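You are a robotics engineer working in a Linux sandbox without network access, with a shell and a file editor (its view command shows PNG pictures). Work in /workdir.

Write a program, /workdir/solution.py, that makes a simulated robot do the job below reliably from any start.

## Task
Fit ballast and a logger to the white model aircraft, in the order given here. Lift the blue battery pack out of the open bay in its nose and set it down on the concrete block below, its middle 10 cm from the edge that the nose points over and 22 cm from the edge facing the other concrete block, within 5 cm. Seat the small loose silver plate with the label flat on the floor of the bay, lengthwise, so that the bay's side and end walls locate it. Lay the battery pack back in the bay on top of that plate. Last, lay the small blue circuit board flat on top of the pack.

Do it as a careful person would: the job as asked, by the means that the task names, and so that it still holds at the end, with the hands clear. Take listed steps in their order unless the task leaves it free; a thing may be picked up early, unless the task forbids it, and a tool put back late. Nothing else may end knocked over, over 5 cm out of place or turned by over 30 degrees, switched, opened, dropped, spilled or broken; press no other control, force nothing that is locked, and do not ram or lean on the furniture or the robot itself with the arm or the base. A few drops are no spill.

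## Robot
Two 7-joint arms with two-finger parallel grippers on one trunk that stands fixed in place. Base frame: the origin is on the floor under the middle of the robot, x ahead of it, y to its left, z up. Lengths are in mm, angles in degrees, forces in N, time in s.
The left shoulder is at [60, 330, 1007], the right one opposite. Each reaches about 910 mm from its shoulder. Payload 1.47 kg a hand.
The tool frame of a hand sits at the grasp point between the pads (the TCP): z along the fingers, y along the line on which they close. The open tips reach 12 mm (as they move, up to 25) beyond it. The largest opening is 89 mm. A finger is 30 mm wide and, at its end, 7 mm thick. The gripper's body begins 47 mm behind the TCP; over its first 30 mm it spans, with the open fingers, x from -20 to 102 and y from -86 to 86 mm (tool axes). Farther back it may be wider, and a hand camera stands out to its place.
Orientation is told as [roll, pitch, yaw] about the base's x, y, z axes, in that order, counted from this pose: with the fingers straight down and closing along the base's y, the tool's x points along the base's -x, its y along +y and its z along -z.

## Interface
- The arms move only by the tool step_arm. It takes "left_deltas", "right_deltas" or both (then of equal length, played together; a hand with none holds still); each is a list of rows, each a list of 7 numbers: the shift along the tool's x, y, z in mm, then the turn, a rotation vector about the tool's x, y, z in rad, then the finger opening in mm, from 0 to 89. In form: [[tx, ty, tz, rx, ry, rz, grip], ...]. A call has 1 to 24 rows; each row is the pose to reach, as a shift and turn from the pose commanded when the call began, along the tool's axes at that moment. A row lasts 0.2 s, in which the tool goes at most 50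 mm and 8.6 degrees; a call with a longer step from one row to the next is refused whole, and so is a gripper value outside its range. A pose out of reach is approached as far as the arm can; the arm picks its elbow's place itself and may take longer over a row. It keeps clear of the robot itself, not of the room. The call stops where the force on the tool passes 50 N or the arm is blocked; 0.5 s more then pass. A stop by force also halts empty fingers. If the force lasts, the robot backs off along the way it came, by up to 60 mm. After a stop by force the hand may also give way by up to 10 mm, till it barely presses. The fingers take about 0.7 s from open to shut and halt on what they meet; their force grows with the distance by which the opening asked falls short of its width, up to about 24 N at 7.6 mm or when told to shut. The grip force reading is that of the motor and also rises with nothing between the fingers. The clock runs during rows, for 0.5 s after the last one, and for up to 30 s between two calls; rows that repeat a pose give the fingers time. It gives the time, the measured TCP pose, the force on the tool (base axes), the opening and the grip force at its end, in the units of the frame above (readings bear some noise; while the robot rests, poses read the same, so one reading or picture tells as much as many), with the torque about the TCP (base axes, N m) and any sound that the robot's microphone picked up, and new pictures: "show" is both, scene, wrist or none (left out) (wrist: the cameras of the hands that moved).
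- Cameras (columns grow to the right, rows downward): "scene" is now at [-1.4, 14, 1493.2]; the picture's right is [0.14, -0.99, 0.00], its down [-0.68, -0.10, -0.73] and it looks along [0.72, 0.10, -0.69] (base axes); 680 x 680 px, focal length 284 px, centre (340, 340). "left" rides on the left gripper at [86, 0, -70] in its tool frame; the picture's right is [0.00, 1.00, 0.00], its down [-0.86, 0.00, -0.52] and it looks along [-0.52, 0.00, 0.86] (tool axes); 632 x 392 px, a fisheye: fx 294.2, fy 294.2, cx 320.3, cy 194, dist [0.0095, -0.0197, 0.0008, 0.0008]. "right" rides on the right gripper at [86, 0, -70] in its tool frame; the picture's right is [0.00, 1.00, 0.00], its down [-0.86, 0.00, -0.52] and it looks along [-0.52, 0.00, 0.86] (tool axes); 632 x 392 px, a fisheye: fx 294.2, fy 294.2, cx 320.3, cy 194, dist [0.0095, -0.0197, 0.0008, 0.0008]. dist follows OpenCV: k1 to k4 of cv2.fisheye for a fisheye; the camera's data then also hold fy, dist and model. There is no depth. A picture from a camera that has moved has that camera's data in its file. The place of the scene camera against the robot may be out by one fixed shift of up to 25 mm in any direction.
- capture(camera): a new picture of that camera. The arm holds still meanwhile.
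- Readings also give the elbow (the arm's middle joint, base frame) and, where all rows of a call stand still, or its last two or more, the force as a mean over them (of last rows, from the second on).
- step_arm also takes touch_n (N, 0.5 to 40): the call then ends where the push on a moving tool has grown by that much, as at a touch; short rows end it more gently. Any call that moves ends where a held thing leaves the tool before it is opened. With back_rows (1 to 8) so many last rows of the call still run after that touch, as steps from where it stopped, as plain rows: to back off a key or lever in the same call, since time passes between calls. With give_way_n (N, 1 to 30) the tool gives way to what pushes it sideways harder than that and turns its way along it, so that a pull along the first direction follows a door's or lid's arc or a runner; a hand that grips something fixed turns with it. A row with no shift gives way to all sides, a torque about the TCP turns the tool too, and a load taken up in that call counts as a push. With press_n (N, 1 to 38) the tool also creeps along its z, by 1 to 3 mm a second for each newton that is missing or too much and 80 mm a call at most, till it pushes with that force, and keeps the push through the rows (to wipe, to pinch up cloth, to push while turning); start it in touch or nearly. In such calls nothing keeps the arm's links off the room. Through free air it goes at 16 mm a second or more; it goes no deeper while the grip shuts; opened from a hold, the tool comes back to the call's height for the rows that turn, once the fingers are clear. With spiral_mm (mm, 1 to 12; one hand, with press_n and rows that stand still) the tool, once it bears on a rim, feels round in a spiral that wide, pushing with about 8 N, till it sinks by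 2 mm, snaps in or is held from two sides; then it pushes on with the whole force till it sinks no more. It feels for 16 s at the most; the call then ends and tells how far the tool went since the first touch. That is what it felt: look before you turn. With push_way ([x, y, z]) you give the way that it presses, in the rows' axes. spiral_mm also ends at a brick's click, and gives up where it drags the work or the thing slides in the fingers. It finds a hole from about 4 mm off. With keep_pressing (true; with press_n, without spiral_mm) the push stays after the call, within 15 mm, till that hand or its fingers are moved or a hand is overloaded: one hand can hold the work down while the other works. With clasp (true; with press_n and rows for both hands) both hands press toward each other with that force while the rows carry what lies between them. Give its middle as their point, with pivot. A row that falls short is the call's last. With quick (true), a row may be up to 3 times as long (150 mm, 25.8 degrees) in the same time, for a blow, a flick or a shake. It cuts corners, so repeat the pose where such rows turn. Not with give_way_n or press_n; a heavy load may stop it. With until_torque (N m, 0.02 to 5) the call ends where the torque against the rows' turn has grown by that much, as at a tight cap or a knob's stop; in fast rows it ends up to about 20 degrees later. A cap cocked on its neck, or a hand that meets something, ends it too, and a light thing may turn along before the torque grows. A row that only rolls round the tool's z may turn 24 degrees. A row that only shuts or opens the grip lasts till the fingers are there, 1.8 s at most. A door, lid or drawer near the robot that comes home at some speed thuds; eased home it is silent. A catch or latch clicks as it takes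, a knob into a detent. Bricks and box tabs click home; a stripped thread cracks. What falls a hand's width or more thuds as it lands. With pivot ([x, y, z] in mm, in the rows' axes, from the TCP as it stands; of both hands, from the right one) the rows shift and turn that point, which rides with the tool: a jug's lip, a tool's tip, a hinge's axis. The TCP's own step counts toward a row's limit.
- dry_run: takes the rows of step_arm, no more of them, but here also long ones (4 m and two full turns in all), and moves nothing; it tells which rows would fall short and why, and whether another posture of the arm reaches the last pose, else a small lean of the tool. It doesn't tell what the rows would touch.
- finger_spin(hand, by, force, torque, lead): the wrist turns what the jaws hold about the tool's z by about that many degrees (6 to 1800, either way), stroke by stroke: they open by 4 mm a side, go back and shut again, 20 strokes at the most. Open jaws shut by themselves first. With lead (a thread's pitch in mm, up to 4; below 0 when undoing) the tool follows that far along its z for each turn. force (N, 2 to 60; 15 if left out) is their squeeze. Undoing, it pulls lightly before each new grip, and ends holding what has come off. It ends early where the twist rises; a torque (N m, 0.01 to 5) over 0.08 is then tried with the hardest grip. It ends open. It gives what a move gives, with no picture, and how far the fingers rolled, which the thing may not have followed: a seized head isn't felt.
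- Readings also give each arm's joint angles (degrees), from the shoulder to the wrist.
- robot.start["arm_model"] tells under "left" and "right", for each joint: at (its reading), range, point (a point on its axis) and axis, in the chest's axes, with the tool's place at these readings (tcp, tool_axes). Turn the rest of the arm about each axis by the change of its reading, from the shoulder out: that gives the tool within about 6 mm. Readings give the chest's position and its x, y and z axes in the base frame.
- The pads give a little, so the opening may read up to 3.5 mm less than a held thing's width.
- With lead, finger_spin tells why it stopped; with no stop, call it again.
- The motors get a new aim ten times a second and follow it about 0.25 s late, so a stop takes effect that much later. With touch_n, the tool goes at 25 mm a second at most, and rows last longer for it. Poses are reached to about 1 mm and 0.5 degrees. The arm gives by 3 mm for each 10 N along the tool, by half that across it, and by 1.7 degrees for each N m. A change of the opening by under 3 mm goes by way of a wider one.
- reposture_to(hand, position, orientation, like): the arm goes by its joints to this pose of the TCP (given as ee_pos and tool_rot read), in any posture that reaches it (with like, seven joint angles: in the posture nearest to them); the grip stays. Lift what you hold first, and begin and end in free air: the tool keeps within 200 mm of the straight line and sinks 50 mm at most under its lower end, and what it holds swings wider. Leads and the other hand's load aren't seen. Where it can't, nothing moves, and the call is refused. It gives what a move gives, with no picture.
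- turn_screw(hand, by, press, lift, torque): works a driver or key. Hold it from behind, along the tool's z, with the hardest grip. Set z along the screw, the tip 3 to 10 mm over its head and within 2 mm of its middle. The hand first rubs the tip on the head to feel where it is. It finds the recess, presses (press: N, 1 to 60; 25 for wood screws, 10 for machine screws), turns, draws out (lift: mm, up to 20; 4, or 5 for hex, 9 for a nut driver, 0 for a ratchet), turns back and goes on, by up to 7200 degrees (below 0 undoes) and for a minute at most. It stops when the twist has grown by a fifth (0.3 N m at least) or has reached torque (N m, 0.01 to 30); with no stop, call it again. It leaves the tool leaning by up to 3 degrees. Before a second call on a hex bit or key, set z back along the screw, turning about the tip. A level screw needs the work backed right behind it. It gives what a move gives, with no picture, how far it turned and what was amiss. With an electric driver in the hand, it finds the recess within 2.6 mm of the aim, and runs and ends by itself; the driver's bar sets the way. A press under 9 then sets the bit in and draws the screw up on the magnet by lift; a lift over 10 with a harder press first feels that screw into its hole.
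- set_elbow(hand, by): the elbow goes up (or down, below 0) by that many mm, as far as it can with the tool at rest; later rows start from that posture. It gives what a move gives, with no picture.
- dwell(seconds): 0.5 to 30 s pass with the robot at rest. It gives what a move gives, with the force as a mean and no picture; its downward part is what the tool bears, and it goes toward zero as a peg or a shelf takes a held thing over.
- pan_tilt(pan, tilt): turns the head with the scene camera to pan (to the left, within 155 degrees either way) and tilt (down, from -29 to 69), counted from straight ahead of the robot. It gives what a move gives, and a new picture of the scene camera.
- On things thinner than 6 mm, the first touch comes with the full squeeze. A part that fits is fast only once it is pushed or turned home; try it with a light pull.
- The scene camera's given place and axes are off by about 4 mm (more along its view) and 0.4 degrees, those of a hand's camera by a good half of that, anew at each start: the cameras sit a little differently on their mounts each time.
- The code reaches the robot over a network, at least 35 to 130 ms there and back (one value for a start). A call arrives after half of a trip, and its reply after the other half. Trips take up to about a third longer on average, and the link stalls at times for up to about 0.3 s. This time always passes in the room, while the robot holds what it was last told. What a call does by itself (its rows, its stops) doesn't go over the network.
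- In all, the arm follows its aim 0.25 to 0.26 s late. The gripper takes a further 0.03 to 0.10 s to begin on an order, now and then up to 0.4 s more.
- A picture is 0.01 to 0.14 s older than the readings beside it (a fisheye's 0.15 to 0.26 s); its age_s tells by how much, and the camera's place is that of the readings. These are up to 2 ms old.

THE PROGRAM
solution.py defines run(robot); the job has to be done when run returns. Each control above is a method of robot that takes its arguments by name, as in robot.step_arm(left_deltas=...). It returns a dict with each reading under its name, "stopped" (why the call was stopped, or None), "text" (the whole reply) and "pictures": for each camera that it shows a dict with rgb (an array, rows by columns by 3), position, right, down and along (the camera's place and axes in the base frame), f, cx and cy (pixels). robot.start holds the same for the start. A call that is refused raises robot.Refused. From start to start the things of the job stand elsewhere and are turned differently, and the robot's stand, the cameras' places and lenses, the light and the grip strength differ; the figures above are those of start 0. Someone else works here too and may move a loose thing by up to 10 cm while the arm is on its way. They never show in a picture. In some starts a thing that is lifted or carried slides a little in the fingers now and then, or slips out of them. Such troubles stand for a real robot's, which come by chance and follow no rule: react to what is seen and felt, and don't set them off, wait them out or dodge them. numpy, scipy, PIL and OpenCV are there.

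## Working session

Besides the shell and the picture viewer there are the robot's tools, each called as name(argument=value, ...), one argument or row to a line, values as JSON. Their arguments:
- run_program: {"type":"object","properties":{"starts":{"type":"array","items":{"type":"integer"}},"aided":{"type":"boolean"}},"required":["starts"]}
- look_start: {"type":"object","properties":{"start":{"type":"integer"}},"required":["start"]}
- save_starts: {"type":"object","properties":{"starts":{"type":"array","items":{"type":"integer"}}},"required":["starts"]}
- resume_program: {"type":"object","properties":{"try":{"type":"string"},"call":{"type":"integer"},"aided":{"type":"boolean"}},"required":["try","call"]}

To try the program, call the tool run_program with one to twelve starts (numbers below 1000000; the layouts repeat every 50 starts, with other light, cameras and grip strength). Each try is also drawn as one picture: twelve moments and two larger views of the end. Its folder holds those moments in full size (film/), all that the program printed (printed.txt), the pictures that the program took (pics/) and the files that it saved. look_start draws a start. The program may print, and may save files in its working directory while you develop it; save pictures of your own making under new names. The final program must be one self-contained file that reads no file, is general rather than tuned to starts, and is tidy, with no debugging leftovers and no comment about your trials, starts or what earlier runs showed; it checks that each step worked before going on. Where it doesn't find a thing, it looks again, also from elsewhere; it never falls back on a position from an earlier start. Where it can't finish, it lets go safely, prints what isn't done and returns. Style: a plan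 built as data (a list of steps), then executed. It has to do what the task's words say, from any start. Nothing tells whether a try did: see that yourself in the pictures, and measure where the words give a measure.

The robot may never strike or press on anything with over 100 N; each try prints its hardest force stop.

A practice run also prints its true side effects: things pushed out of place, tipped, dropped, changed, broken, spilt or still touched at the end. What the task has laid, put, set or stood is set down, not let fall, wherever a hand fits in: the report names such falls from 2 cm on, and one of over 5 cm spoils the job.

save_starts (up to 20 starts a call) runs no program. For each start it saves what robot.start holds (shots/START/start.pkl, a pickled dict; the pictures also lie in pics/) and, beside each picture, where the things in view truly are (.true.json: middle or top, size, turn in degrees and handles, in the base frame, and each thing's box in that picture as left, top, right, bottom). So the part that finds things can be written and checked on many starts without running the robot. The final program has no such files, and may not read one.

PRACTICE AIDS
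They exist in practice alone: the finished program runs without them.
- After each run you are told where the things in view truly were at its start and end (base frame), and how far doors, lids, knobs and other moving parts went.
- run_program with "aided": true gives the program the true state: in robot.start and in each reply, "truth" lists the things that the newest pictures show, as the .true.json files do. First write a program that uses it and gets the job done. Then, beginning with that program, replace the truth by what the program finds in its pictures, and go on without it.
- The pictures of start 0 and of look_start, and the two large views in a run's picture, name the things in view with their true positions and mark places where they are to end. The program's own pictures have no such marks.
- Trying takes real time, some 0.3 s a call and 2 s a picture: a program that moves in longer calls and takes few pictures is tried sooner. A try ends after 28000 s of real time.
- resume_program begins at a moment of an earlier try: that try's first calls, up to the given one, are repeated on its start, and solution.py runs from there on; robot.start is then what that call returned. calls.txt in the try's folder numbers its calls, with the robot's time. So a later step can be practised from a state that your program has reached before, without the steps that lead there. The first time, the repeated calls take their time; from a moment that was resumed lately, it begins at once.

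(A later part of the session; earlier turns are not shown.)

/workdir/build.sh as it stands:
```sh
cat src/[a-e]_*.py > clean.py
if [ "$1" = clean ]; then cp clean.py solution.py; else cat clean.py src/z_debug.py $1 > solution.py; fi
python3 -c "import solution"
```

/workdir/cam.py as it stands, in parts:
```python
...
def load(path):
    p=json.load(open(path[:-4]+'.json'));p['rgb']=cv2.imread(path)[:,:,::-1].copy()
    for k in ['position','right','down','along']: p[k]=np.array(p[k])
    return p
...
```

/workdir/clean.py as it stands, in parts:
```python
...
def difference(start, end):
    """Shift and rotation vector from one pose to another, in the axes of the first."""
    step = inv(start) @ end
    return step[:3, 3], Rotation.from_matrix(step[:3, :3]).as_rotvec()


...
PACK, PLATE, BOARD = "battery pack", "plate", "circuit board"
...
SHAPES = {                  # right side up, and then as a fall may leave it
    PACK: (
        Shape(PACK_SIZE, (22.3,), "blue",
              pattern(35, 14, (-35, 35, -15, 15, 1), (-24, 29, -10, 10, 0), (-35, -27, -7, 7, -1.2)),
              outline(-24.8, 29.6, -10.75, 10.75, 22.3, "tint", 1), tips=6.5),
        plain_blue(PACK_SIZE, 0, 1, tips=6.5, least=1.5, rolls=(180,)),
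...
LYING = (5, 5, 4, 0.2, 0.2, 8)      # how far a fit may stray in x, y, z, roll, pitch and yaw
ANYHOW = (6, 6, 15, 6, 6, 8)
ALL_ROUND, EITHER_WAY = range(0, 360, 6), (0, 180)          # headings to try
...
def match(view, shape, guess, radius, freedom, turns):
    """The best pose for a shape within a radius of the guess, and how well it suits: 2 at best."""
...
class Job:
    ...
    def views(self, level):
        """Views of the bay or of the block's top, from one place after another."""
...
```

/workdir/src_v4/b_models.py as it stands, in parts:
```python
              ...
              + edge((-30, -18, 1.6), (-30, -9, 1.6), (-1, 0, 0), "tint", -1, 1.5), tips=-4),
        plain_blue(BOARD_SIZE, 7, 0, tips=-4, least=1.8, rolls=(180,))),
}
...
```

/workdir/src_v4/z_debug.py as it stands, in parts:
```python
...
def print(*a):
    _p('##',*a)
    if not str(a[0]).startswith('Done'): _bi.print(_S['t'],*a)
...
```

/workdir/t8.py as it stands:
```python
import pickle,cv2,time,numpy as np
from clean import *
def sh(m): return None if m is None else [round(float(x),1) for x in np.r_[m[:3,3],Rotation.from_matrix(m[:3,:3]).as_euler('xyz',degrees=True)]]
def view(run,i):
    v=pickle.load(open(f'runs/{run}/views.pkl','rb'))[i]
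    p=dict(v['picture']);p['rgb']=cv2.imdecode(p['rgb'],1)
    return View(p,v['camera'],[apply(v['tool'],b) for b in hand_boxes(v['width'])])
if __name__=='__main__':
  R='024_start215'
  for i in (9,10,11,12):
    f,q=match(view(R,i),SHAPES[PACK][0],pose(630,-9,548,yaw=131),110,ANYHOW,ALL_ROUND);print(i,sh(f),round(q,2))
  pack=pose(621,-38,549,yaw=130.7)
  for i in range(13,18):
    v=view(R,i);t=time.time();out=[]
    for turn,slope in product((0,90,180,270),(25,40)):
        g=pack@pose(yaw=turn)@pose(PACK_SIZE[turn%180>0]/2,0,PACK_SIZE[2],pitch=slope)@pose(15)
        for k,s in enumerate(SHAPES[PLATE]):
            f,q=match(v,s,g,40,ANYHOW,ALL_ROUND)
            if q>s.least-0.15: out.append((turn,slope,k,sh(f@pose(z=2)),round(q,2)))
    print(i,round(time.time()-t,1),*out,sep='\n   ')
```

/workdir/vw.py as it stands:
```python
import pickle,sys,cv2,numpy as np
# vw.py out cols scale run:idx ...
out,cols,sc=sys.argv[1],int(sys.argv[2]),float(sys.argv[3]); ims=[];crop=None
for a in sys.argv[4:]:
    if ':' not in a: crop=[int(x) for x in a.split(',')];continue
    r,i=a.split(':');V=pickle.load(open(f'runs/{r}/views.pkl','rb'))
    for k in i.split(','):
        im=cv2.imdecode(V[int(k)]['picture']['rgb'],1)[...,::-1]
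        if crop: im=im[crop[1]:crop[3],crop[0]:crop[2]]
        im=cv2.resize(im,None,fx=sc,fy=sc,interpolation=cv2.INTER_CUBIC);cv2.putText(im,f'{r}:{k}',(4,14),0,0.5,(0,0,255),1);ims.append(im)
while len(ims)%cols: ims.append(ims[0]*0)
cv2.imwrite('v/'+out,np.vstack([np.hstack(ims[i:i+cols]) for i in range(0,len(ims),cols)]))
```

```bash
cd /workdir && sh build.sh; cat > t14.py <<'EOF'
import glob,re,sys,pickle,collections
from t8 import *
D=collections.defaultdict(list)
for f in sorted(sum((glob.glob(f'runs/{p}_start*/views.pkl') for p in sys.argv[1:]),[])):
    run=f.split('/')[1]; slip='slipped' in open(f'runs/{run}/log.txt').read()
    for v in pickle.load(open(f,'rb')):
        for who,thing,guess,_,_,_,r in v['finds']:
            if who=='check_hold':
                key=(thing,guess[2,3]>900,slip)
                if r is None: D[key].append((99,0,run[9:])); continue
                d=(inv(v['tool'])@r-inv(v['tool'])@guess)[:3,3]
                D[key].append((round(d[2],1),round(np.degrees(norm(difference(guess,r)[1]))),run[9:]))
for k in sorted(D):
    v=sorted(D[k]); print(k[0],'bay' if k[1] else 'block','slips' if k[2] else 'calm',len(v),'min',v[0][0],'med',v[len(v)//2][0],'top',*[f'{a}/{b}@{c}' for a,b,c in v[::-1][:8]])
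EOF
python3 t14.py 020 021 022 023 024 027; python3 -c "
import json;print([ (t['name'],t.get('size')) for t in json.load(open('shots/222/pics/000_scene.true.json'))][:6])" 2>&1 | cut -c1-400
```

```text
battery pack block calm 47 min -2.1 med -0.3 top 6.0/0@158 4.2/1@173 3.5/0@101 3.0/0@81 2.3/0@79 1.4/0@221 0.2/0@219 0.1/1@65
battery pack block slips 27 min -4.0 med 0.2 top 99/0@83 7.5/1@164 7.0/2@181 5.1/0@109 4.1/1@100 3.5/1@200 3.4/1@68 3.1/2@164
battery pack bay calm 47 min -0.9 med 0.2 top 7.8/2@124 6.2/1@127 5.2/2@81 4.4/1@79 3.9/1@77 3.2/2@158 3.1/0@221 2.8/1@101
battery pack bay slips 28 min -1.0 med 2.2 top 6.7/1@109 5.7/1@68 4.8/1@100 3.8/2@76 3.8/0@224 3.6/1@226 3.3/2@181 3.0/6@164
circuit board bay calm 46 min -0.3 med 1.8 top 99/0@215 99/0@112 6.7/1@101 6.3/1@127 4.2/1@77 3.9/1@67 3.5/3@115 3.3/2@132
circuit board bay slips 23 min 1.1 med 2.6 top 99/0@76 8.0/3@100 6.4/2@109 5.1/1@153 4.8/1@71 4.4/1@232 4.1/1@227 4.1/1@164
plate block calm 47 min 0.9 med 1.9 top 4.5/0@124 2.4/1@80 2.4/1@67 2.4/1@132 2.4/0@130 2.3/4@173 2.3/1@188 2.3/0@151
plate block slips 29 min 0.0 med 2.0 top 99/0@227 99/0@100 7.1/0@153 6.2/2@68 3.7/0@153 3.3/1@232 2.7/1@181 2.5/1@226
plate bay calm 46 min 1.5 med 2.2 top 99/0@67 99/0@124 99/0@101 5.0/0@221 4.5/1@79 4.4/1@112 4.2/1@173 2.8/1@132
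plate bay slips 29 min 2.0 med 4.4 top 99/0@83 99/0@102 8.4/0@153 8.2/0@226 7.9/0@109 7.8/1@153 7.1/1@181 7.0/2@164
Traceback (most recent call last):
  File "<string>", line 2, in <module>
    import json;print([ (t['name'],t.get('size')) for t in json.load(open('shots/222/pics/000_scene.true.json'))][:6])
                         ~^^^^^^^^
TypeError: string indices must be integers, not 'str'
```

```bash
cd /workdir && grep "check_hold.*circuit" runs/027_start215/log.txt | cut -c1-150; cat > t15.py <<'EOF'
import glob,re,sys,pickle,collections
from t8 import *
D=collections.defaultdict(list)
for f in sorted(sum((glob.glob(f'runs/{p}_start*/views.pkl') for p in sys.argv[1:]),[])):
    run=f.split('/')[1]
    for i,v in enumerate(pickle.load(open(f,'rb'))):
        for who,thing,guess,rad,_,_,r in v['finds']:
            if thing==BOARD and rad==15 and r is not None and (who=='hover15' or who=='locate15' and guess[2,3]>900):
                w=view(run,i); q=[round(float(match(w,s,guess,15,ANYHOW if guess[2,3]<900 else LYING,ALL_ROUND)[1]),2) for s in SHAPES[BOARD]]
                D[who].append((q[1],q[0],run[9:]))
for k in D: print(k,len(D[k]),sorted(D[k])[::-1][:10],'| least upright',sorted(x[1] for x in D[k])[:5])
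EOF
export OMP_NUM_THREADS=1; python3 t15.py 020 021 022 > v/o1.txt & python3 t15.py 023 024 027 > v/o2.txt; wait; cat v/o1.txt v/o2.txt; N=$(grep "check_hold.*circuit" runs/027_start215/log.txt | awk '{print $5}'); python3 vw.py a.png 2 1.1 027_start215:$N,$((N+1))
```

```text
 196.3 find check_hold v 24 circuit board None s 0.55 m 0.73 [0.5, 0.54, 1.28]
hover15 39 [(1.88, 1.6, '76'), (1.62, 1.89, '79'), (1.62, 1.88, '100'), (1.61, 1.87, '100'), (1.6, 1.81, '62'), (1.6, 1.77, '112'), (1.59, 1.89, '116'), (1.59, 1.88, '115'), (1.59, 1.8, '75'), (1.59, 1.75, '70')] | least upright [1.6, 1.71, 1.75, 1.75, 1.75]
locate15 34 [(1.45, 1.68, '112'), (1.42, 1.74, '124'), (1.4, 1.69, '79'), (1.37, 1.63, '100'), (1.33, 1.7, '62'), (1.33, 1.65, '132'), (1.33, 1.52, '107'), (1.31, 1.59, '127'), (1.3, 1.59, '102'), (1.27, 1.56, '70')] | least upright [1.41, 1.44, 1.46, 1.46, 1.48]
hover15 38 [(1.61, 1.87, '204'), (1.6, 1.88, '229'), (1.6, 1.82, '202'), (1.59, 1.86, '216'), (1.59, 1.8, '153'), (1.59, 1.78, '153'), (1.58, 1.86, '181'), (1.58, 1.86, '181'), (1.58, 1.8, '213'), (1.57, 1.88, '173')] | least upright [1.73, 1.75, 1.75, 1.78, 1.78]
locate15 34 [(1.33, 1.61, '224'), (1.31, 1.56, '160'), (1.3, 1.61, '226'), (1.29, 1.6, '213'), (1.28, 1.58, '202'), (1.25, 1.61, '162'), (1.24, 1.58, '170'), (1.23, 1.59, '173'), (1.21, 1.58, '211'), (1.2, 1.59, '216')] | least upright [1.39, 1.47, 1.48, 1.48, 1.49]
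```

View /workdir/v/a.png

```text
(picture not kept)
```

```bash
cd /workdir && grep -n "plain_blue(BOARD_SIZE" src/b_models.py && sed -i 's/plain_blue(BOARD_SIZE, 7, 0, tips=-4, least=1.8,/plain_blue(BOARD_SIZE, 7, 0, tips=-4, least=1.7,/' src/b_models.py && sh build.sh && grep -n "plain_blue(BOARD_SIZE\|^ATTEMPTS" solution.py; tail -4 solution.py
```

```text
77:        plain_blue(BOARD_SIZE, 7, 0, tips=-4, least=1.8, rolls=(180,))),
174:        plain_blue(BOARD_SIZE, 7, 0, tips=-4, least=1.7, rolls=(180,))),
676:ATTEMPTS = 10
def run(robot):
    try: _run(_Rob(robot))
    except Exception: print(_tb.format_exc())
    open('log.txt','w').write('\n'.join(_TXT)+'\n');_pk.dump(_LOG,open('views.pkl','wb'))
```

run_program(
  starts=[222,236,237,238,239,251,255,258,260,262,264,268],
)

```text
start 222: the program ran to its end; ended at 235 s after 119 calls; force stops 0; side effects: none; picture: runs/032_start222/film.png
truly, at the start (base frame, mm): battery pack middle [628.0, 109.0, 1005.0], turned -124.0 degrees; concrete block top top [573.0, 21.0, 550.0], turned -135.0 degrees; shim middle [508.0, -41.0, 552.0], turned 137.0 degrees; aircraft battery bay top [628.0, 109.0, 994.0], turned -124.0 degrees; circuit board middle [532.0, -8.0, 554.0], turned -55.0 degrees; aircraft propeller middle [509.0, 198.0, 976.0], turned to -0.0 degrees (shut 0.0, open 360.0); right wing middle [599.0, -360.0, 979.0], turned to 0.0 degrees (shut -5.0, open 5.0)
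truly, at the end (base frame, mm): battery pack middle [628.0, 108.0, 1009.0], turned -124.0 degrees; concrete block top top [573.0, 21.0, 550.0], turned -135.0 degrees; aircraft battery bay top [628.0, 109.0, 994.0], turned -124.0 degrees; circuit board middle [626.0, 109.0, 1025.0], turned -35.0 degrees; aircraft propeller middle [509.0, 198.0, 976.0], turned to -0.0 degrees (shut 0.0, open 360.0); right wing middle [599.0, -360.0, 979.0], turned to 0.0 degrees (shut -5.0, open 5.0); right aileron middle [490.0, -657.0, 966.0], turned to -0.1 degrees (shut -20.0, open 20.0)
truly, parts that move: aircraft propeller turns from 0 (shut) to 360 (open) degrees: -0 at the start, -0 to -0 on the way, -0 at the end; right wing turns from -5 (shut) to 5 (open) degrees: 0 at the start, 0 to 0 on the way, 0 at the end; right aileron turns from -20 (shut) to 20 (open) degrees: -0 at the start, -0.1 to -0 on the way, -0.1 at the end; model aircraft slides from -6 (shut) to 6 (open) mm: -0 at the start, -0.2 to -0 on the way, -0.1 at the end; blue cooling blower speed dial turns from 0 (shut) to 100 (open) degrees: 0 at the start, 0 to 0 on the way, 0 at the end
82.3 Setback: the load slipped out of the fingers

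start 236: the program ran to its end; ended at 219 s after 111 calls; force stops 0; side effects: none; picture: runs/032_start236/film.png
truly, at the start (base frame, mm): battery pack middle [628.0, 109.0, 1005.0], turned -124.0 degrees; concrete block top top [573.0, 21.0, 550.0], turned -135.0 degrees; shim middle [494.0, 31.0, 552.0], turned 26.0 degrees; aircraft battery bay top [628.0, 109.0, 994.0], turned -124.0 degrees; circuit board middle [550.0, -99.0, 554.0], turned -41.0 degrees; aircraft propeller middle [509.0, 198.0, 976.0], turned to -0.0 degrees (shut 0.0, open 360.0)
truly, at the end (base frame, mm): battery pack middle [628.0, 109.0, 1009.0], turned -124.0 degrees; concrete block top top [573.0, 21.0, 550.0], turned -135.0 degrees; aircraft battery bay top [628.0, 109.0, 994.0], turned -124.0 degrees; circuit board middle [627.0, 112.0, 1025.0], turned -34.0 degrees; aircraft propeller middle [509.0, 198.0, 976.0], turned to -0.0 degrees (shut 0.0, open 360.0); right wing middle [599.0, -360.0, 979.0], turned to 0.0 degrees (shut -5.0, open 5.0); right aileron middle [490.0, -657.0, 966.0], turned to -0.1 degrees (shut -20.0, open 20.0)
truly, parts that move: aircraft propeller turns from 0 (shut) to 360 (open) degrees: -0 at the start, -0 to -0 on the way, -0 at the end; right wing turns from -5 (shut) to 5 (open) degrees: 0 at the start, 0 to 0 on the way, 0 at the end; right aileron turns from -20 (shut) to 20 (open) degrees: -0 at the start, -0.1 to -0 on the way, -0.1 at the end; model aircraft slides from -6 (shut) to 6 (open) mm: -0 at the start, -0.2 to -0 on the way, -0.1 at the end; blue cooling blower speed dial turns from 0 (shut) to 100 (open) degrees: 0 at the start, 0 to 0 on the way, 0 at the end

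start 237: the program ran to its end; ended at 231 s after 116 calls; force stops 0; side effects: none; picture: runs/032_start237/film.png
truly, at the start (base frame, mm): battery pack middle [628.0, 109.0, 1005.0], turned -124.0 degrees; concrete block top top [573.0, 21.0, 550.0], turned -135.0 degrees; shim middle [490.0, 32.0, 552.0], turned -23.0 degrees; aircraft battery bay top [628.0, 109.0, 994.0], turned -124.0 degrees; circuit board middle [556.0, -71.0, 554.0], turned 63.0 degrees; aircraft propeller middle [509.0, 198.0, 976.0], turned to -0.0 degrees (shut 0.0, open 360.0)
truly, at the end (base frame, mm): battery pack middle [628.0, 110.0, 1009.0], turned -124.0 degrees; concrete block top top [573.0, 21.0, 550.0], turned -135.0 degrees; aircraft battery bay top [628.0, 109.0, 994.0], turned -124.0 degrees; circuit board middle [627.0, 113.0, 1025.0], turned 146.0 degrees; aircraft propeller middle [509.0, 198.0, 976.0], turned to -0.0 degrees (shut 0.0, open 360.0); right wing middle [599.0, -360.0, 979.0], turned to 0.0 degrees (shut -5.0, open 5.0); right aileron middle [490.0, -657.0, 966.0], turned to -0.1 degrees (shut -20.0, open 20.0)
truly, parts that move: aircraft propeller turns from 0 (shut) to 360 (open) degrees: -0 at the start, -0 to -0 on the way, -0 at the end; right wing turns from -5 (shut) to 5 (open) degrees: 0 at the start, 0 to 0 on the way, 0 at the end; right aileron turns from -20 (shut) to 20 (open) degrees: -0 at the start, -0.1 to -0 on the way, -0.1 at the end; model aircraft slides from -6 (shut) to 6 (open) mm: -0 at the start, -0.2 to -0 on the way, -0.1 at the end; blue cooling blower speed dial turns from 0 (shut) to 100 (open) degrees: 0 at the start, 0 to 0 on the way, 0 at the end
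188.0 Setback: the circuit board is no longer where it was

start 238: the program ran to its end; ended at 212 s after 112 calls; force stops 0; side effects: none; picture: runs/032_start238/film.png
truly, at the start (base frame, mm): battery pack middle [593.0, 145.0, 1005.0], turned -124.0 degrees; concrete block top top [537.0, 57.0, 550.0], turned -135.0 degrees; shim middle [423.0, 34.0, 552.0], turned 0.0 degrees; aircraft battery bay top [593.0, 145.0, 994.0], turned -124.0 degrees; circuit board middle [519.0, -15.0, 554.0], turned -38.0 degrees; aircraft propeller middle [474.0, 234.0, 976.0], turned to -0.0 degrees (shut 0.0, open 360.0); right wing middle [563.0, -325.0, 979.0], turned to 0.0 degrees (shut -5.0, open 5.0)
truly, at the end (base frame, mm): battery pack middle [592.0, 145.0, 1009.0], turned -124.0 degrees; concrete block top top [537.0, 57.0, 550.0], turned -135.0 degrees; aircraft battery bay top [593.0, 145.0, 994.0], turned -124.0 degrees; circuit board middle [591.0, 146.0, 1025.0], turned -34.0 degrees; aircraft propeller middle [474.0, 234.0, 976.0], turned to -0.0 degrees (shut 0.0, open 360.0); right aileron middle [455.0, -622.0, 966.0], turned to -0.1 degrees (shut -20.0, open 20.0); right wing middle [563.0, -325.0, 979.0], turned to 0.0 degrees (shut -5.0, open 5.0)
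truly, parts that move: aircraft propeller turns from 0 (shut) to 360 (open) degrees: -0 at the start, -0 to -0 on the way, -0 at the end; right wing turns from -5 (shut) to 5 (open) degrees: 0 at the start, 0 to 0 on the way, 0 at the end; right aileron turns from -20 (shut) to 20 (open) degrees: -0 at the start, -0.1 to -0 on the way, -0.1 at the end; model aircraft slides from -6 (shut) to 6 (open) mm: -0 at the start, -0.2 to -0 on the way, -0.1 at the end; blue cooling blower speed dial turns from 0 (shut) to 100 (open) degrees: 0 at the start, 0 to 0 on the way, 0 at the end

start 239: the program ran to its end; ended at 226 s after 121 calls; force stops 0; side effects: none; picture: runs/032_start239/film.png
truly, at the start (base frame, mm): battery pack middle [663.0, 145.0, 1005.0], turned -124.0 degrees; concrete block top top [608.0, 57.0, 550.0], turned -135.0 degrees; shim middle [542.0, 28.0, 552.0], turned 77.0 degrees; aircraft battery bay top [663.0, 145.0, 994.0], turned -124.0 degrees; circuit board middle [608.0, -18.0, 554.0], turned 42.0 degrees; aircraft propeller middle [544.0, 234.0, 976.0], turned to -0.0 degrees (shut 0.0, open 360.0)
truly, at the end (base frame, mm): battery pack middle [662.0, 146.0, 1009.0], turned -124.0 degrees; concrete block top top [608.0, 57.0, 550.0], turned -135.0 degrees; aircraft battery bay top [663.0, 145.0, 994.0], turned -124.0 degrees; circuit board middle [660.0, 147.0, 1025.0], turned -34.0 degrees; aircraft propeller middle [544.0, 234.0, 976.0], turned to -0.0 degrees (shut 0.0, open 360.0); right wing middle [634.0, -325.0, 979.0], turned to 0.0 degrees (shut -5.0, open 5.0); right aileron middle [525.0, -622.0, 966.0], turned to -0.1 degrees (shut -20.0, open 20.0)
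truly, parts that move: aircraft propeller turns from 0 (shut) to 360 (open) degrees: -0 at the start, -0 to -0 on the way, -0 at the end; right aileron turns from -20 (shut) to 20 (open) degrees: -0 at the start, -0.1 to -0 on the way, -0.1 at the end; model aircraft slides from -6 (shut) to 6 (open) mm: -0 at the start, -0.2 to -0 on the way, -0.1 at the end; right wing turns from -5 (shut) to 5 (open) degrees: 0 at the start, 0 to 0 on the way, 0 at the end; blue cooling blower speed dial turns from 0 (shut) to 100 (open) degrees: 0 at the start, 0 to 0 on the way, 0 at the end
43.2 Setback: the load slipped out of the fingers

start 251: the program ran to its end; ended at 232 s after 121 calls; force stops 0; side effects: none; picture: runs/032_start251/film.png
truly, at the start (base frame, mm): battery pack middle [663.0, 145.0, 1005.0], turned -124.0 degrees; concrete block top top [608.0, 57.0, 550.0], turned -135.0 degrees; shim middle [537.0, 32.0, 552.0], turned -98.0 degrees; aircraft battery bay top [663.0, 145.0, 994.0], turned -124.0 degrees; circuit board middle [576.0, -44.0, 554.0], turned 2.0 degrees; aircraft propeller middle [544.0, 233.0, 976.0], turned to -0.0 degrees (shut 0.0, open 360.0); right wing middle [634.0, -325.0, 979.0], turned to 0.0 degrees (shut -5.0, open 5.0)
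truly, at the end (base frame, mm): battery pack middle [663.0, 147.0, 1009.0], turned -124.0 degrees; concrete block top top [608.0, 57.0, 550.0], turned -135.0 degrees; aircraft battery bay top [663.0, 145.0, 994.0], turned -124.0 degrees; circuit board middle [662.0, 148.0, 1025.0], turned -35.0 degrees; aircraft propeller middle [544.0, 233.0, 976.0], turned to -0.0 degrees (shut 0.0, open 360.0); right wing middle [634.0, -325.0, 979.0], turned to 0.0 degrees (shut -5.0, open 5.0); right aileron middle [525.0, -622.0, 966.0], turned to -0.1 degrees (shut -20.0, open 20.0)
truly, parts that move: aircraft propeller turns from 0 (shut) to 360 (open) degrees: -0 at the start, -0 to -0 on the way, -0 at the end; right wing turns from -5 (shut) to 5 (open) degrees: 0 at the start, 0 to 0 on the way, 0 at the end; right aileron turns from -20 (shut) to 20 (open) degrees: -0 at the start, -0.1 to -0 on the way, -0.1 at the end; model aircraft slides from -6 (shut) to 6 (open) mm: -0 at the start, -0.2 to -0 on the way, -0.1 at the end; blue cooling blower speed dial turns from 0 (shut) to 100 (open) degrees: 0 at the start, 0 to 0 on the way, 0 at the end
43.8 Setback: the load slipped out of the fingers

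start 255: the program ran to its end; ended at 219 s after 111 calls; force stops 0; side effects: none; picture: runs/032_start255/film.png
truly, at the start (base frame, mm): battery pack middle [628.0, 109.0, 1005.0], turned -124.0 degrees; concrete block top top [573.0, 21.0, 550.0], turned -135.0 degrees; shim middle [460.0, -4.0, 552.0], turned -10.0 degrees; aircraft battery bay top [628.0, 109.0, 994.0], turned -124.0 degrees; circuit board middle [571.0, -78.0, 554.0], turned -146.0 degrees; aircraft propeller middle [509.0, 198.0, 976.0], turned to -0.0 degrees (shut 0.0, open 360.0)
truly, at the end (base frame, mm): battery pack middle [626.0, 111.0, 1009.0], turned -124.0 degrees; concrete block top top [573.0, 21.0, 550.0], turned -135.0 degrees; aircraft battery bay top [628.0, 109.0, 994.0], turned -124.0 degrees; circuit board middle [622.0, 113.0, 1025.0], turned 145.0 degrees; aircraft propeller middle [509.0, 198.0, 976.0], turned to -0.0 degrees (shut 0.0, open 360.0); right wing middle [599.0, -360.0, 979.0], turned to 0.0 degrees (shut -5.0, open 5.0); right aileron middle [490.0, -657.0, 966.0], turned to -0.1 degrees (shut -20.0, open 20.0)
truly, parts that move: aircraft propeller turns from 0 (shut) to 360 (open) degrees: -0 at the start, -0 to -0 on the way, -0 at the end; right wing turns from -5 (shut) to 5 (open) degrees: 0 at the start, 0 to 0 on the way, 0 at the end; right aileron turns from -20 (shut) to 20 (open) degrees: -0 at the start, -0.1 to -0 on the way, -0.1 at the end; model aircraft slides from -6 (shut) to 6 (open) mm: -0 at the start, -0.2 to -0 on the way, -0.1 at the end; blue cooling blower speed dial turns from 0 (shut) to 100 (open) degrees: 0 at the start, 0 to 0 on the way, 0 at the end

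start 258: the program ran to its end; ended at 166 s after 61 calls; force stops 0; side effects: none; picture: runs/032_start258/film.png
truly, at the start (base frame, mm): battery pack middle [628.0, 109.0, 1005.0], turned -124.0 degrees; concrete block top top [573.0, 21.0, 550.0], turned -135.0 degrees; shim middle [524.0, -6.0, 552.0], turned 161.0 degrees; aircraft battery bay top [628.0, 109.0, 994.0], turned -124.0 degrees; circuit board middle [576.0, -70.0, 554.0], turned 45.0 degrees; right wing middle [599.0, -360.0, 979.0], turned to 0.0 degrees (shut -5.0, open 5.0); aircraft propeller middle [509.0, 198.0, 976.0], turned to -0.0 degrees (shut 0.0, open 360.0)
truly, at the end (base frame, mm): battery pack middle [514.0, -50.0, 565.0], turned 161.0 degrees; concrete block top top [573.0, 21.0, 550.0], turned -135.0 degrees; shim middle [524.0, -6.0, 552.0], turned 161.0 degrees; aircraft battery bay top [628.0, 109.0, 995.0], turned -124.0 degrees; circuit board middle [576.0, -70.0, 554.0], turned 45.0 degrees; aircraft propeller middle [509.0, 198.0, 976.0], turned to -0.0 degrees (shut 0.0, open 360.0); right wing middle [599.0, -360.0, 979.0], turned to 0.0 degrees (shut -5.0, open 5.0); right aileron middle [490.0, -657.0, 966.0], turned to -0.0 degrees (shut -20.0, open 20.0)
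truly, parts that move: right wing turns from -5 (shut) to 5 (open) degrees: 0 at the start, 0 to 0 on the way, 0 at the end; aircraft propeller turns from 0 (shut) to 360 (open) degrees: -0 at the start, -0 to -0 on the way, -0 at the end; right aileron turns from -20 (shut) to 20 (open) degrees: -0 at the start, -0 to -0 on the way, -0 at the end; model aircraft slides from -6 (shut) to 6 (open) mm: -0 at the start, -0.2 to -0 on the way, 0 at the end; blue cooling blower speed dial turns from 0 (shut) to 100 (open) degrees: 0 at the start, 0 to 0 on the way, 0 at the end
48.0 Setback: the load slipped out of the fingers
63.5 Setback: there is no way to grip the battery pack
73.5 Setback: there is no way to grip the battery pack
79.9 Setback: there is no way to grip the battery pack
86.3 Setback: there is no way to grip the battery pack
92.7 Setback: there is no way to grip the battery pack
99.0 Setback: there is no way to grip the battery pack
105.5 Setback: there is no way to grip the battery pack
141.0 Setback: there is no way to grip the battery pack
152.5 Setback: there is no way to grip the battery pack
166.4 Not done: set the battery pack down on the block; seat the plate on the floor of the bay; lay the battery pack on the plate; lay the circuit board on the pack; get the hand clear

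start 260: the program ran to its end; ended at 217 s after 110 calls; force stops 0; side effects: none; picture: runs/032_start260/film.png
truly, at the start (base frame, mm): battery pack middle [663.0, 74.0, 1005.0], turned -124.0 degrees; concrete block top top [608.0, -14.0, 550.0], turned -135.0 degrees; shim middle [556.0, -102.0, 552.0], turned -41.0 degrees; aircraft battery bay top [663.0, 74.0, 994.0], turned -124.0 degrees; circuit board middle [642.0, -78.0, 554.0], turned 39.0 degrees; aircraft propeller middle [544.0, 163.0, 976.0], turned to -0.0 degrees (shut 0.0, open 360.0)
truly, at the end (base frame, mm): battery pack middle [662.0, 75.0, 1009.0], turned -125.0 degrees; concrete block top top [608.0, -14.0, 550.0], turned -135.0 degrees; aircraft battery bay top [663.0, 74.0, 994.0], turned -124.0 degrees; circuit board middle [660.0, 73.0, 1025.0], turned 145.0 degrees; aircraft propeller middle [544.0, 163.0, 976.0], turned to -0.0 degrees (shut 0.0, open 360.0); right wing middle [634.0, -395.0, 979.0], turned to 0.0 degrees (shut -5.0, open 5.0)
truly, parts that move: aircraft propeller turns from 0 (shut) to 360 (open) degrees: -0 at the start, -0 to -0 on the way, -0 at the end; model aircraft slides from -6 (shut) to 6 (open) mm: -0 at the start, -0.2 to -0 on the way, -0.1 at the end; right wing turns from -5 (shut) to 5 (open) degrees: 0 at the start, 0 to 0 on the way, 0 at the end; blue cooling blower speed dial turns from 0 (shut) to 100 (open) degrees: 0 at the start, 0 to 0 on the way, 0 at the end

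start 262: the program ran to its end; ended at 259 s after 137 calls; force stops 0; side effects: none; picture: runs/032_start262/film.png
truly, at the start (base frame, mm): battery pack middle [699.0, 109.0, 1005.0], turned -124.0 degrees; concrete block top top [643.0, 21.0, 550.0], turned -135.0 degrees; shim middle [577.0, -15.0, 552.0], turned -28.0 degrees; aircraft battery bay top [699.0, 109.0, 994.0], turned -124.0 degrees; circuit board middle [653.0, -42.0, 554.0], turned 93.0 degrees
truly, at the end (base frame, mm): battery pack middle [699.0, 109.0, 1009.0], turned -124.0 degrees; concrete block top top [643.0, 21.0, 550.0], turned -135.0 degrees; aircraft battery bay top [699.0, 109.0, 994.0], turned -124.0 degrees; circuit board middle [697.0, 111.0, 1025.0], turned 146.0 degrees; aircraft propeller middle [580.0, 198.0, 976.0], turned to -0.0 degrees (shut 0.0, open 360.0); right wing middle [669.0, -360.0, 979.0], turned to 0.0 degrees (shut -5.0, open 5.0)
truly, parts that move: aircraft propeller turns from 0 (shut) to 360 (open) degrees: -0 at the start, -0 to -0 on the way, -0 at the end; model aircraft slides from -6 (shut) to 6 (open) mm: -0 at the start, -0.2 to -0 on the way, -0.1 at the end; right wing turns from -5 (shut) to 5 (open) degrees: 0 at the start, 0 to 0 on the way, 0 at the end; blue cooling blower speed dial turns from 0 (shut) to 100 (open) degrees: 0 at the start, 0 to 0 on the way, 0 at the end
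78.8 Setback: the load slipped out of the fingers
172.6 Setback: the load slipped out of the fingers
190.3 Setback: the load slipped out of the fingers

start 264: the program ran to its end; ended at 217 s after 111 calls; force stops 0; side effects: none; picture: runs/032_start264/film.png
truly, at the start (base frame, mm): battery pack middle [663.0, 74.0, 1005.0], turned -124.0 degrees; concrete block top top [608.0, -14.0, 550.0], turned -135.0 degrees; shim middle [504.0, -63.0, 552.0], turned -8.0 degrees; aircraft battery bay top [663.0, 74.0, 994.0], turned -124.0 degrees; circuit board middle [576.0, -131.0, 554.0], turned 18.0 degrees; aircraft propeller middle [544.0, 163.0, 976.0], turned to -0.0 degrees (shut 0.0, open 360.0); right wing middle [634.0, -395.0, 979.0], turned to 0.0 degrees (shut -5.0, open 5.0)
truly, at the end (base frame, mm): battery pack middle [662.0, 74.0, 1009.0], turned -125.0 degrees; concrete block top top [608.0, -14.0, 550.0], turned -135.0 degrees; aircraft battery bay top [663.0, 74.0, 994.0], turned -124.0 degrees; circuit board middle [660.0, 75.0, 1025.0], turned -35.0 degrees; aircraft propeller middle [544.0, 163.0, 976.0], turned to -0.0 degrees (shut 0.0, open 360.0); right wing middle [634.0, -395.0, 979.0], turned to 0.0 degrees (shut -5.0, open 5.0)
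truly, parts that move: aircraft propeller turns from 0 (shut) to 360 (open) degrees: -0 at the start, -0 to -0 on the way, -0 at the end; right wing turns from -5 (shut) to 5 (open) degrees: 0 at the start, 0 to 0 on the way, 0 at the end; model aircraft slides from -6 (shut) to 6 (open) mm: -0 at the start, -0.2 to -0 on the way, -0.1 at the end; blue cooling blower speed dial turns from 0 (shut) to 100 (open) degrees: 0 at the start, 0 to 0 on the way, 0 at the end

start 268: the program ran to its end; ended at 222 s after 114 calls; force stops 0; side effects: none; picture: runs/032_start268/film.png
truly, at the start (base frame, mm): battery pack middle [663.0, 145.0, 1005.0], turned -124.0 degrees; concrete block top top [608.0, 57.0, 550.0], turned -135.0 degrees; shim middle [503.0, 27.0, 552.0], turned -152.0 degrees; aircraft battery bay top [663.0, 145.0, 994.0], turned -124.0 degrees; circuit board middle [594.0, -17.0, 554.0], turned 55.0 degrees; aircraft propeller middle [544.0, 234.0, 976.0], turned to -0.0 degrees (shut 0.0, open 360.0)
truly, at the end (base frame, mm): battery pack middle [663.0, 146.0, 1009.0], turned -124.0 degrees; concrete block top top [608.0, 57.0, 550.0], turned -135.0 degrees; aircraft battery bay top [663.0, 145.0, 994.0], turned -124.0 degrees; circuit board middle [663.0, 145.0, 1025.0], turned -34.0 degrees; aircraft propeller middle [544.0, 234.0, 976.0], turned to -0.0 degrees (shut 0.0, open 360.0); right wing middle [634.0, -325.0, 979.0], turned to 0.0 degrees (shut -5.0, open 5.0); right aileron middle [525.0, -622.0, 966.0], turned to -0.1 degrees (shut -20.0, open 20.0)
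truly, parts that move: aircraft propeller turns from 0 (shut) to 360 (open) degrees: -0 at the start, -0 to -0 on the way, -0 at the end; right aileron turns from -20 (shut) to 20 (open) degrees: -0 at the start, -0.1 to -0 on the way, -0.1 at the end; model aircraft slides from -6 (shut) to 6 (open) mm: -0 at the start, -0.2 to -0 on the way, -0.1 at the end; right wing turns from -5 (shut) to 5 (open) degrees: 0 at the start, 0 to 0 on the way, 0 at the end; blue cooling blower speed dial turns from 0 (shut) to 100 (open) degrees: 0 at the start, 0 to 0 on the way, 0 at the end
```

```bash
cd /workdir && awk '$1>=40 && $1<=82' runs/032_start258/log.txt | sed -E 's/, /,/g; s/ +/ /g' | cut -c1-190 | head -40; grep " block " runs/032_start258/log.txt | head -1; python3 vw.py a.png 2 1.1 032_start258:4,7
```

```text
 40.5 . 20 l [627.3,107.9,1027.3] [-0.1,0.2,145.7] w 30.0 27.9 F [-1.5,-1.2,2.2] [62,60,-94,65,64,104,-41] 
 42.0 . 21 l [628.6,109.1,1058.6] [-0.3,0.2,145.8] w 30.0 28.1 F [-0.2,0.8,-0.1] [58,58,-92,58,63,107,-38] 
 46.9 . 22 l [650.2,-27.6,612.0] [-1.1,12.5,138.0] w 15.4 3.4 F [-0.6,-0.2,1.2] [69,99,-74,67,101,62,-44] 
 48.0 . 23 l [650.1,-25.8,611.1] [-1.0,12.4,138.0] w 0.1 22.6 F [0.2,-0.2,0.2] [69,99,-74,67,101,62,-45] stopped in row 3 (left hand): the held thing left the tool
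 48.0 ## Setback: the load slipped out of the fingers
 53.0 . 24 l [607.3,123.6,1070.2] [0.1,15.1,145.6] w 88.8 0.0 F [-0.7,0.2,0.1] [80,55,-103,88,66,91,-49] 
 53.9 . 25 l [607.2,123.3,1070.1] [0.1,15.1,145.6] w 88.8 0.1 F [-0.2,0.5,0.4] [80,55,-103,88,66,91,-49] PIC 
 53.9 find locate15 v 7 battery pack None s 0.24 m None [0.24,0.33,0.32]
 53.9 find locate70 v 7 battery pack None s 0.49 m None [0.49,0.34,0.39]
 56.2 . 26 l [576.6,113.9,1089.2] [-0.2,15.0,146.0] w 88.8 0.0 F [0.2,0.5,-0.5] [86,54,-107,91,64,93,-47] 
 57.2 . 27 l [576.7,113.8,1089.1] [-0.2,14.9,145.9] w 88.8 0.0 F [0.0,0.6,-0.2] [86,54,-107,91,64,93,-47] PIC 
 57.2 find locate15 v 8 battery pack None s 0.28 m None [0.28,0.33,0.31]
 57.2 find locate70 v 8 battery pack None s 0.47 m None [0.47,0.36,0.38]
 62.6 . 28 l [490.4,-14.1,736.4] [0.0,25.0,145.7] w 88.8 0.0 F [0.1,0.4,0.5] [111,80,-75,122,110,56,-52] 
 63.5 . 29 l [490.5,-14.1,736.4] [0.1,24.9,145.7] w 88.8 0.0 F [0.3,-0.5,0.4] [111,80,-75,122,110,56,-52] PIC 
 63.5 find locate15 v 9 plate [524.0,-5.5,547.4,1.0,-3.2,161.4] s 0.97 m 0.9
 63.5 find locate15 v 9 circuit board [576.9,-69.9,551.2,1.8,0.5,45.3] s 0.85 m 1.0
 63.5 find locate230 v 9 battery pack#2 [653.5,-39.1,564.2,-8.1,1.6,153.6] s 0.89 m 0.93 [0.96,1.08,1.82]
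 63.5 ## Setback: there is no way to grip the battery pack
 72.6 . 30 l [489.5,-14.4,736.5] [0.1,24.9,145.7] w 88.8 0.1 F [-0.9,-0.9,0.2] [111,80,-75,122,110,56,-52] 
 73.5 . 31 l [489.5,-14.4,736.5] [0.1,24.9,145.7] w 88.8 0.0 F [-0.8,0.0,0.1] [111,80,-75,122,110,56,-52] PIC 
 73.5 find locate15 v 10 plate [523.9,-5.4,547.5,0.8,-2.4,161.5] s 0.97 m 0.89
 73.5 find locate15 v 10 circuit board [576.9,-70.1,551.4,2.5,-0.6,45.6] s 0.86 m 1.0
 73.5 find locate15 v 10 battery pack#2 [653.0,-39.0,565.0,-8.3,2.0,153.6] s 0.91 m 0.94 [0.32,1.14,1.85]
 73.5 ## Setback: there is no way to grip the battery pack
 79.0 . 32 l [488.3,-15.0,736.4] [0.1,24.9,145.7] w 88.8 0.1 F [-0.2,-0.5,0.2] [111,80,-75,122,110,56,-52] 
 79.9 . 33 l [488.4,-14.9,736.4] [0.1,24.9,145.7] w 88.8 0.1 F [-0.3,0.0,0.6] [111,80,-75,122,110,56,-52] PIC 
 79.9 find locate15 v 11 plate [523.8,-5.6,547.2,0.5,-3.4,161.6] s 0.95 m 0.89
 79.9 find locate15 v 11 circuit board [576.7,-70.1,551.7,2.4,0.0,45.5] s 0.85 m 1.0
 79.9 find locate15 v 11 battery pack#2 [652.5,-39.1,565.5,-8.7,3.6,153.0] s 0.91 m 0.93 [0.32,1.17,1.84]
 79.9 ## Setback: there is no way to grip the battery pack
  15.8 block [389.7, -14.2, 542.7, 0.0, 0.0, 133.7] 0.97 [617.7, 65.6, 542.7, 0.0, 0.0, 133.7]
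```

View /workdir/v/a.png

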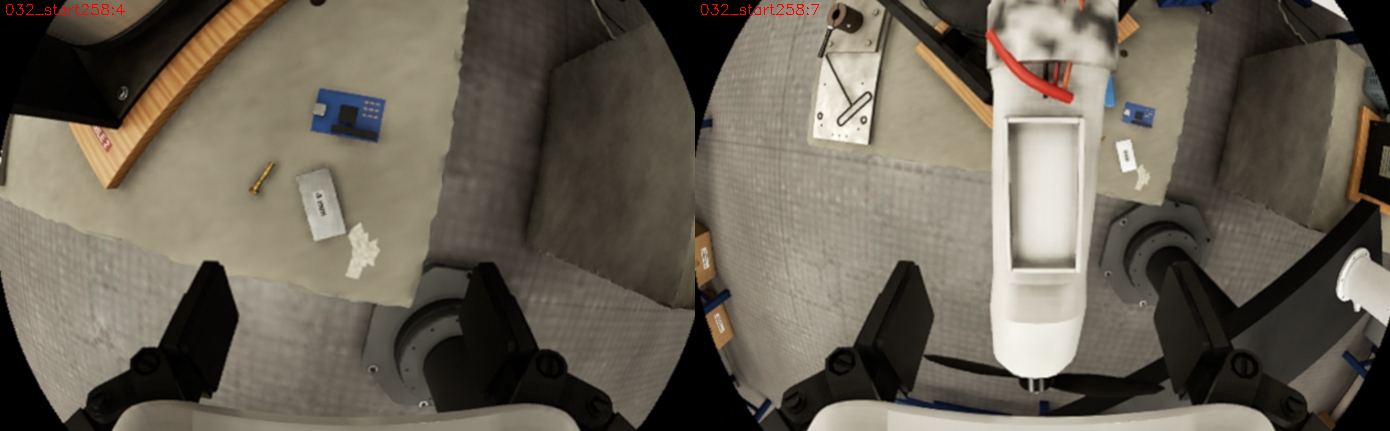

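save_starts(
  starts=[258],
)

```text
shots/258: start.pkl, pics/000_scene.true.json, pics/000_right.true.json, pics/000_left.true.json
```

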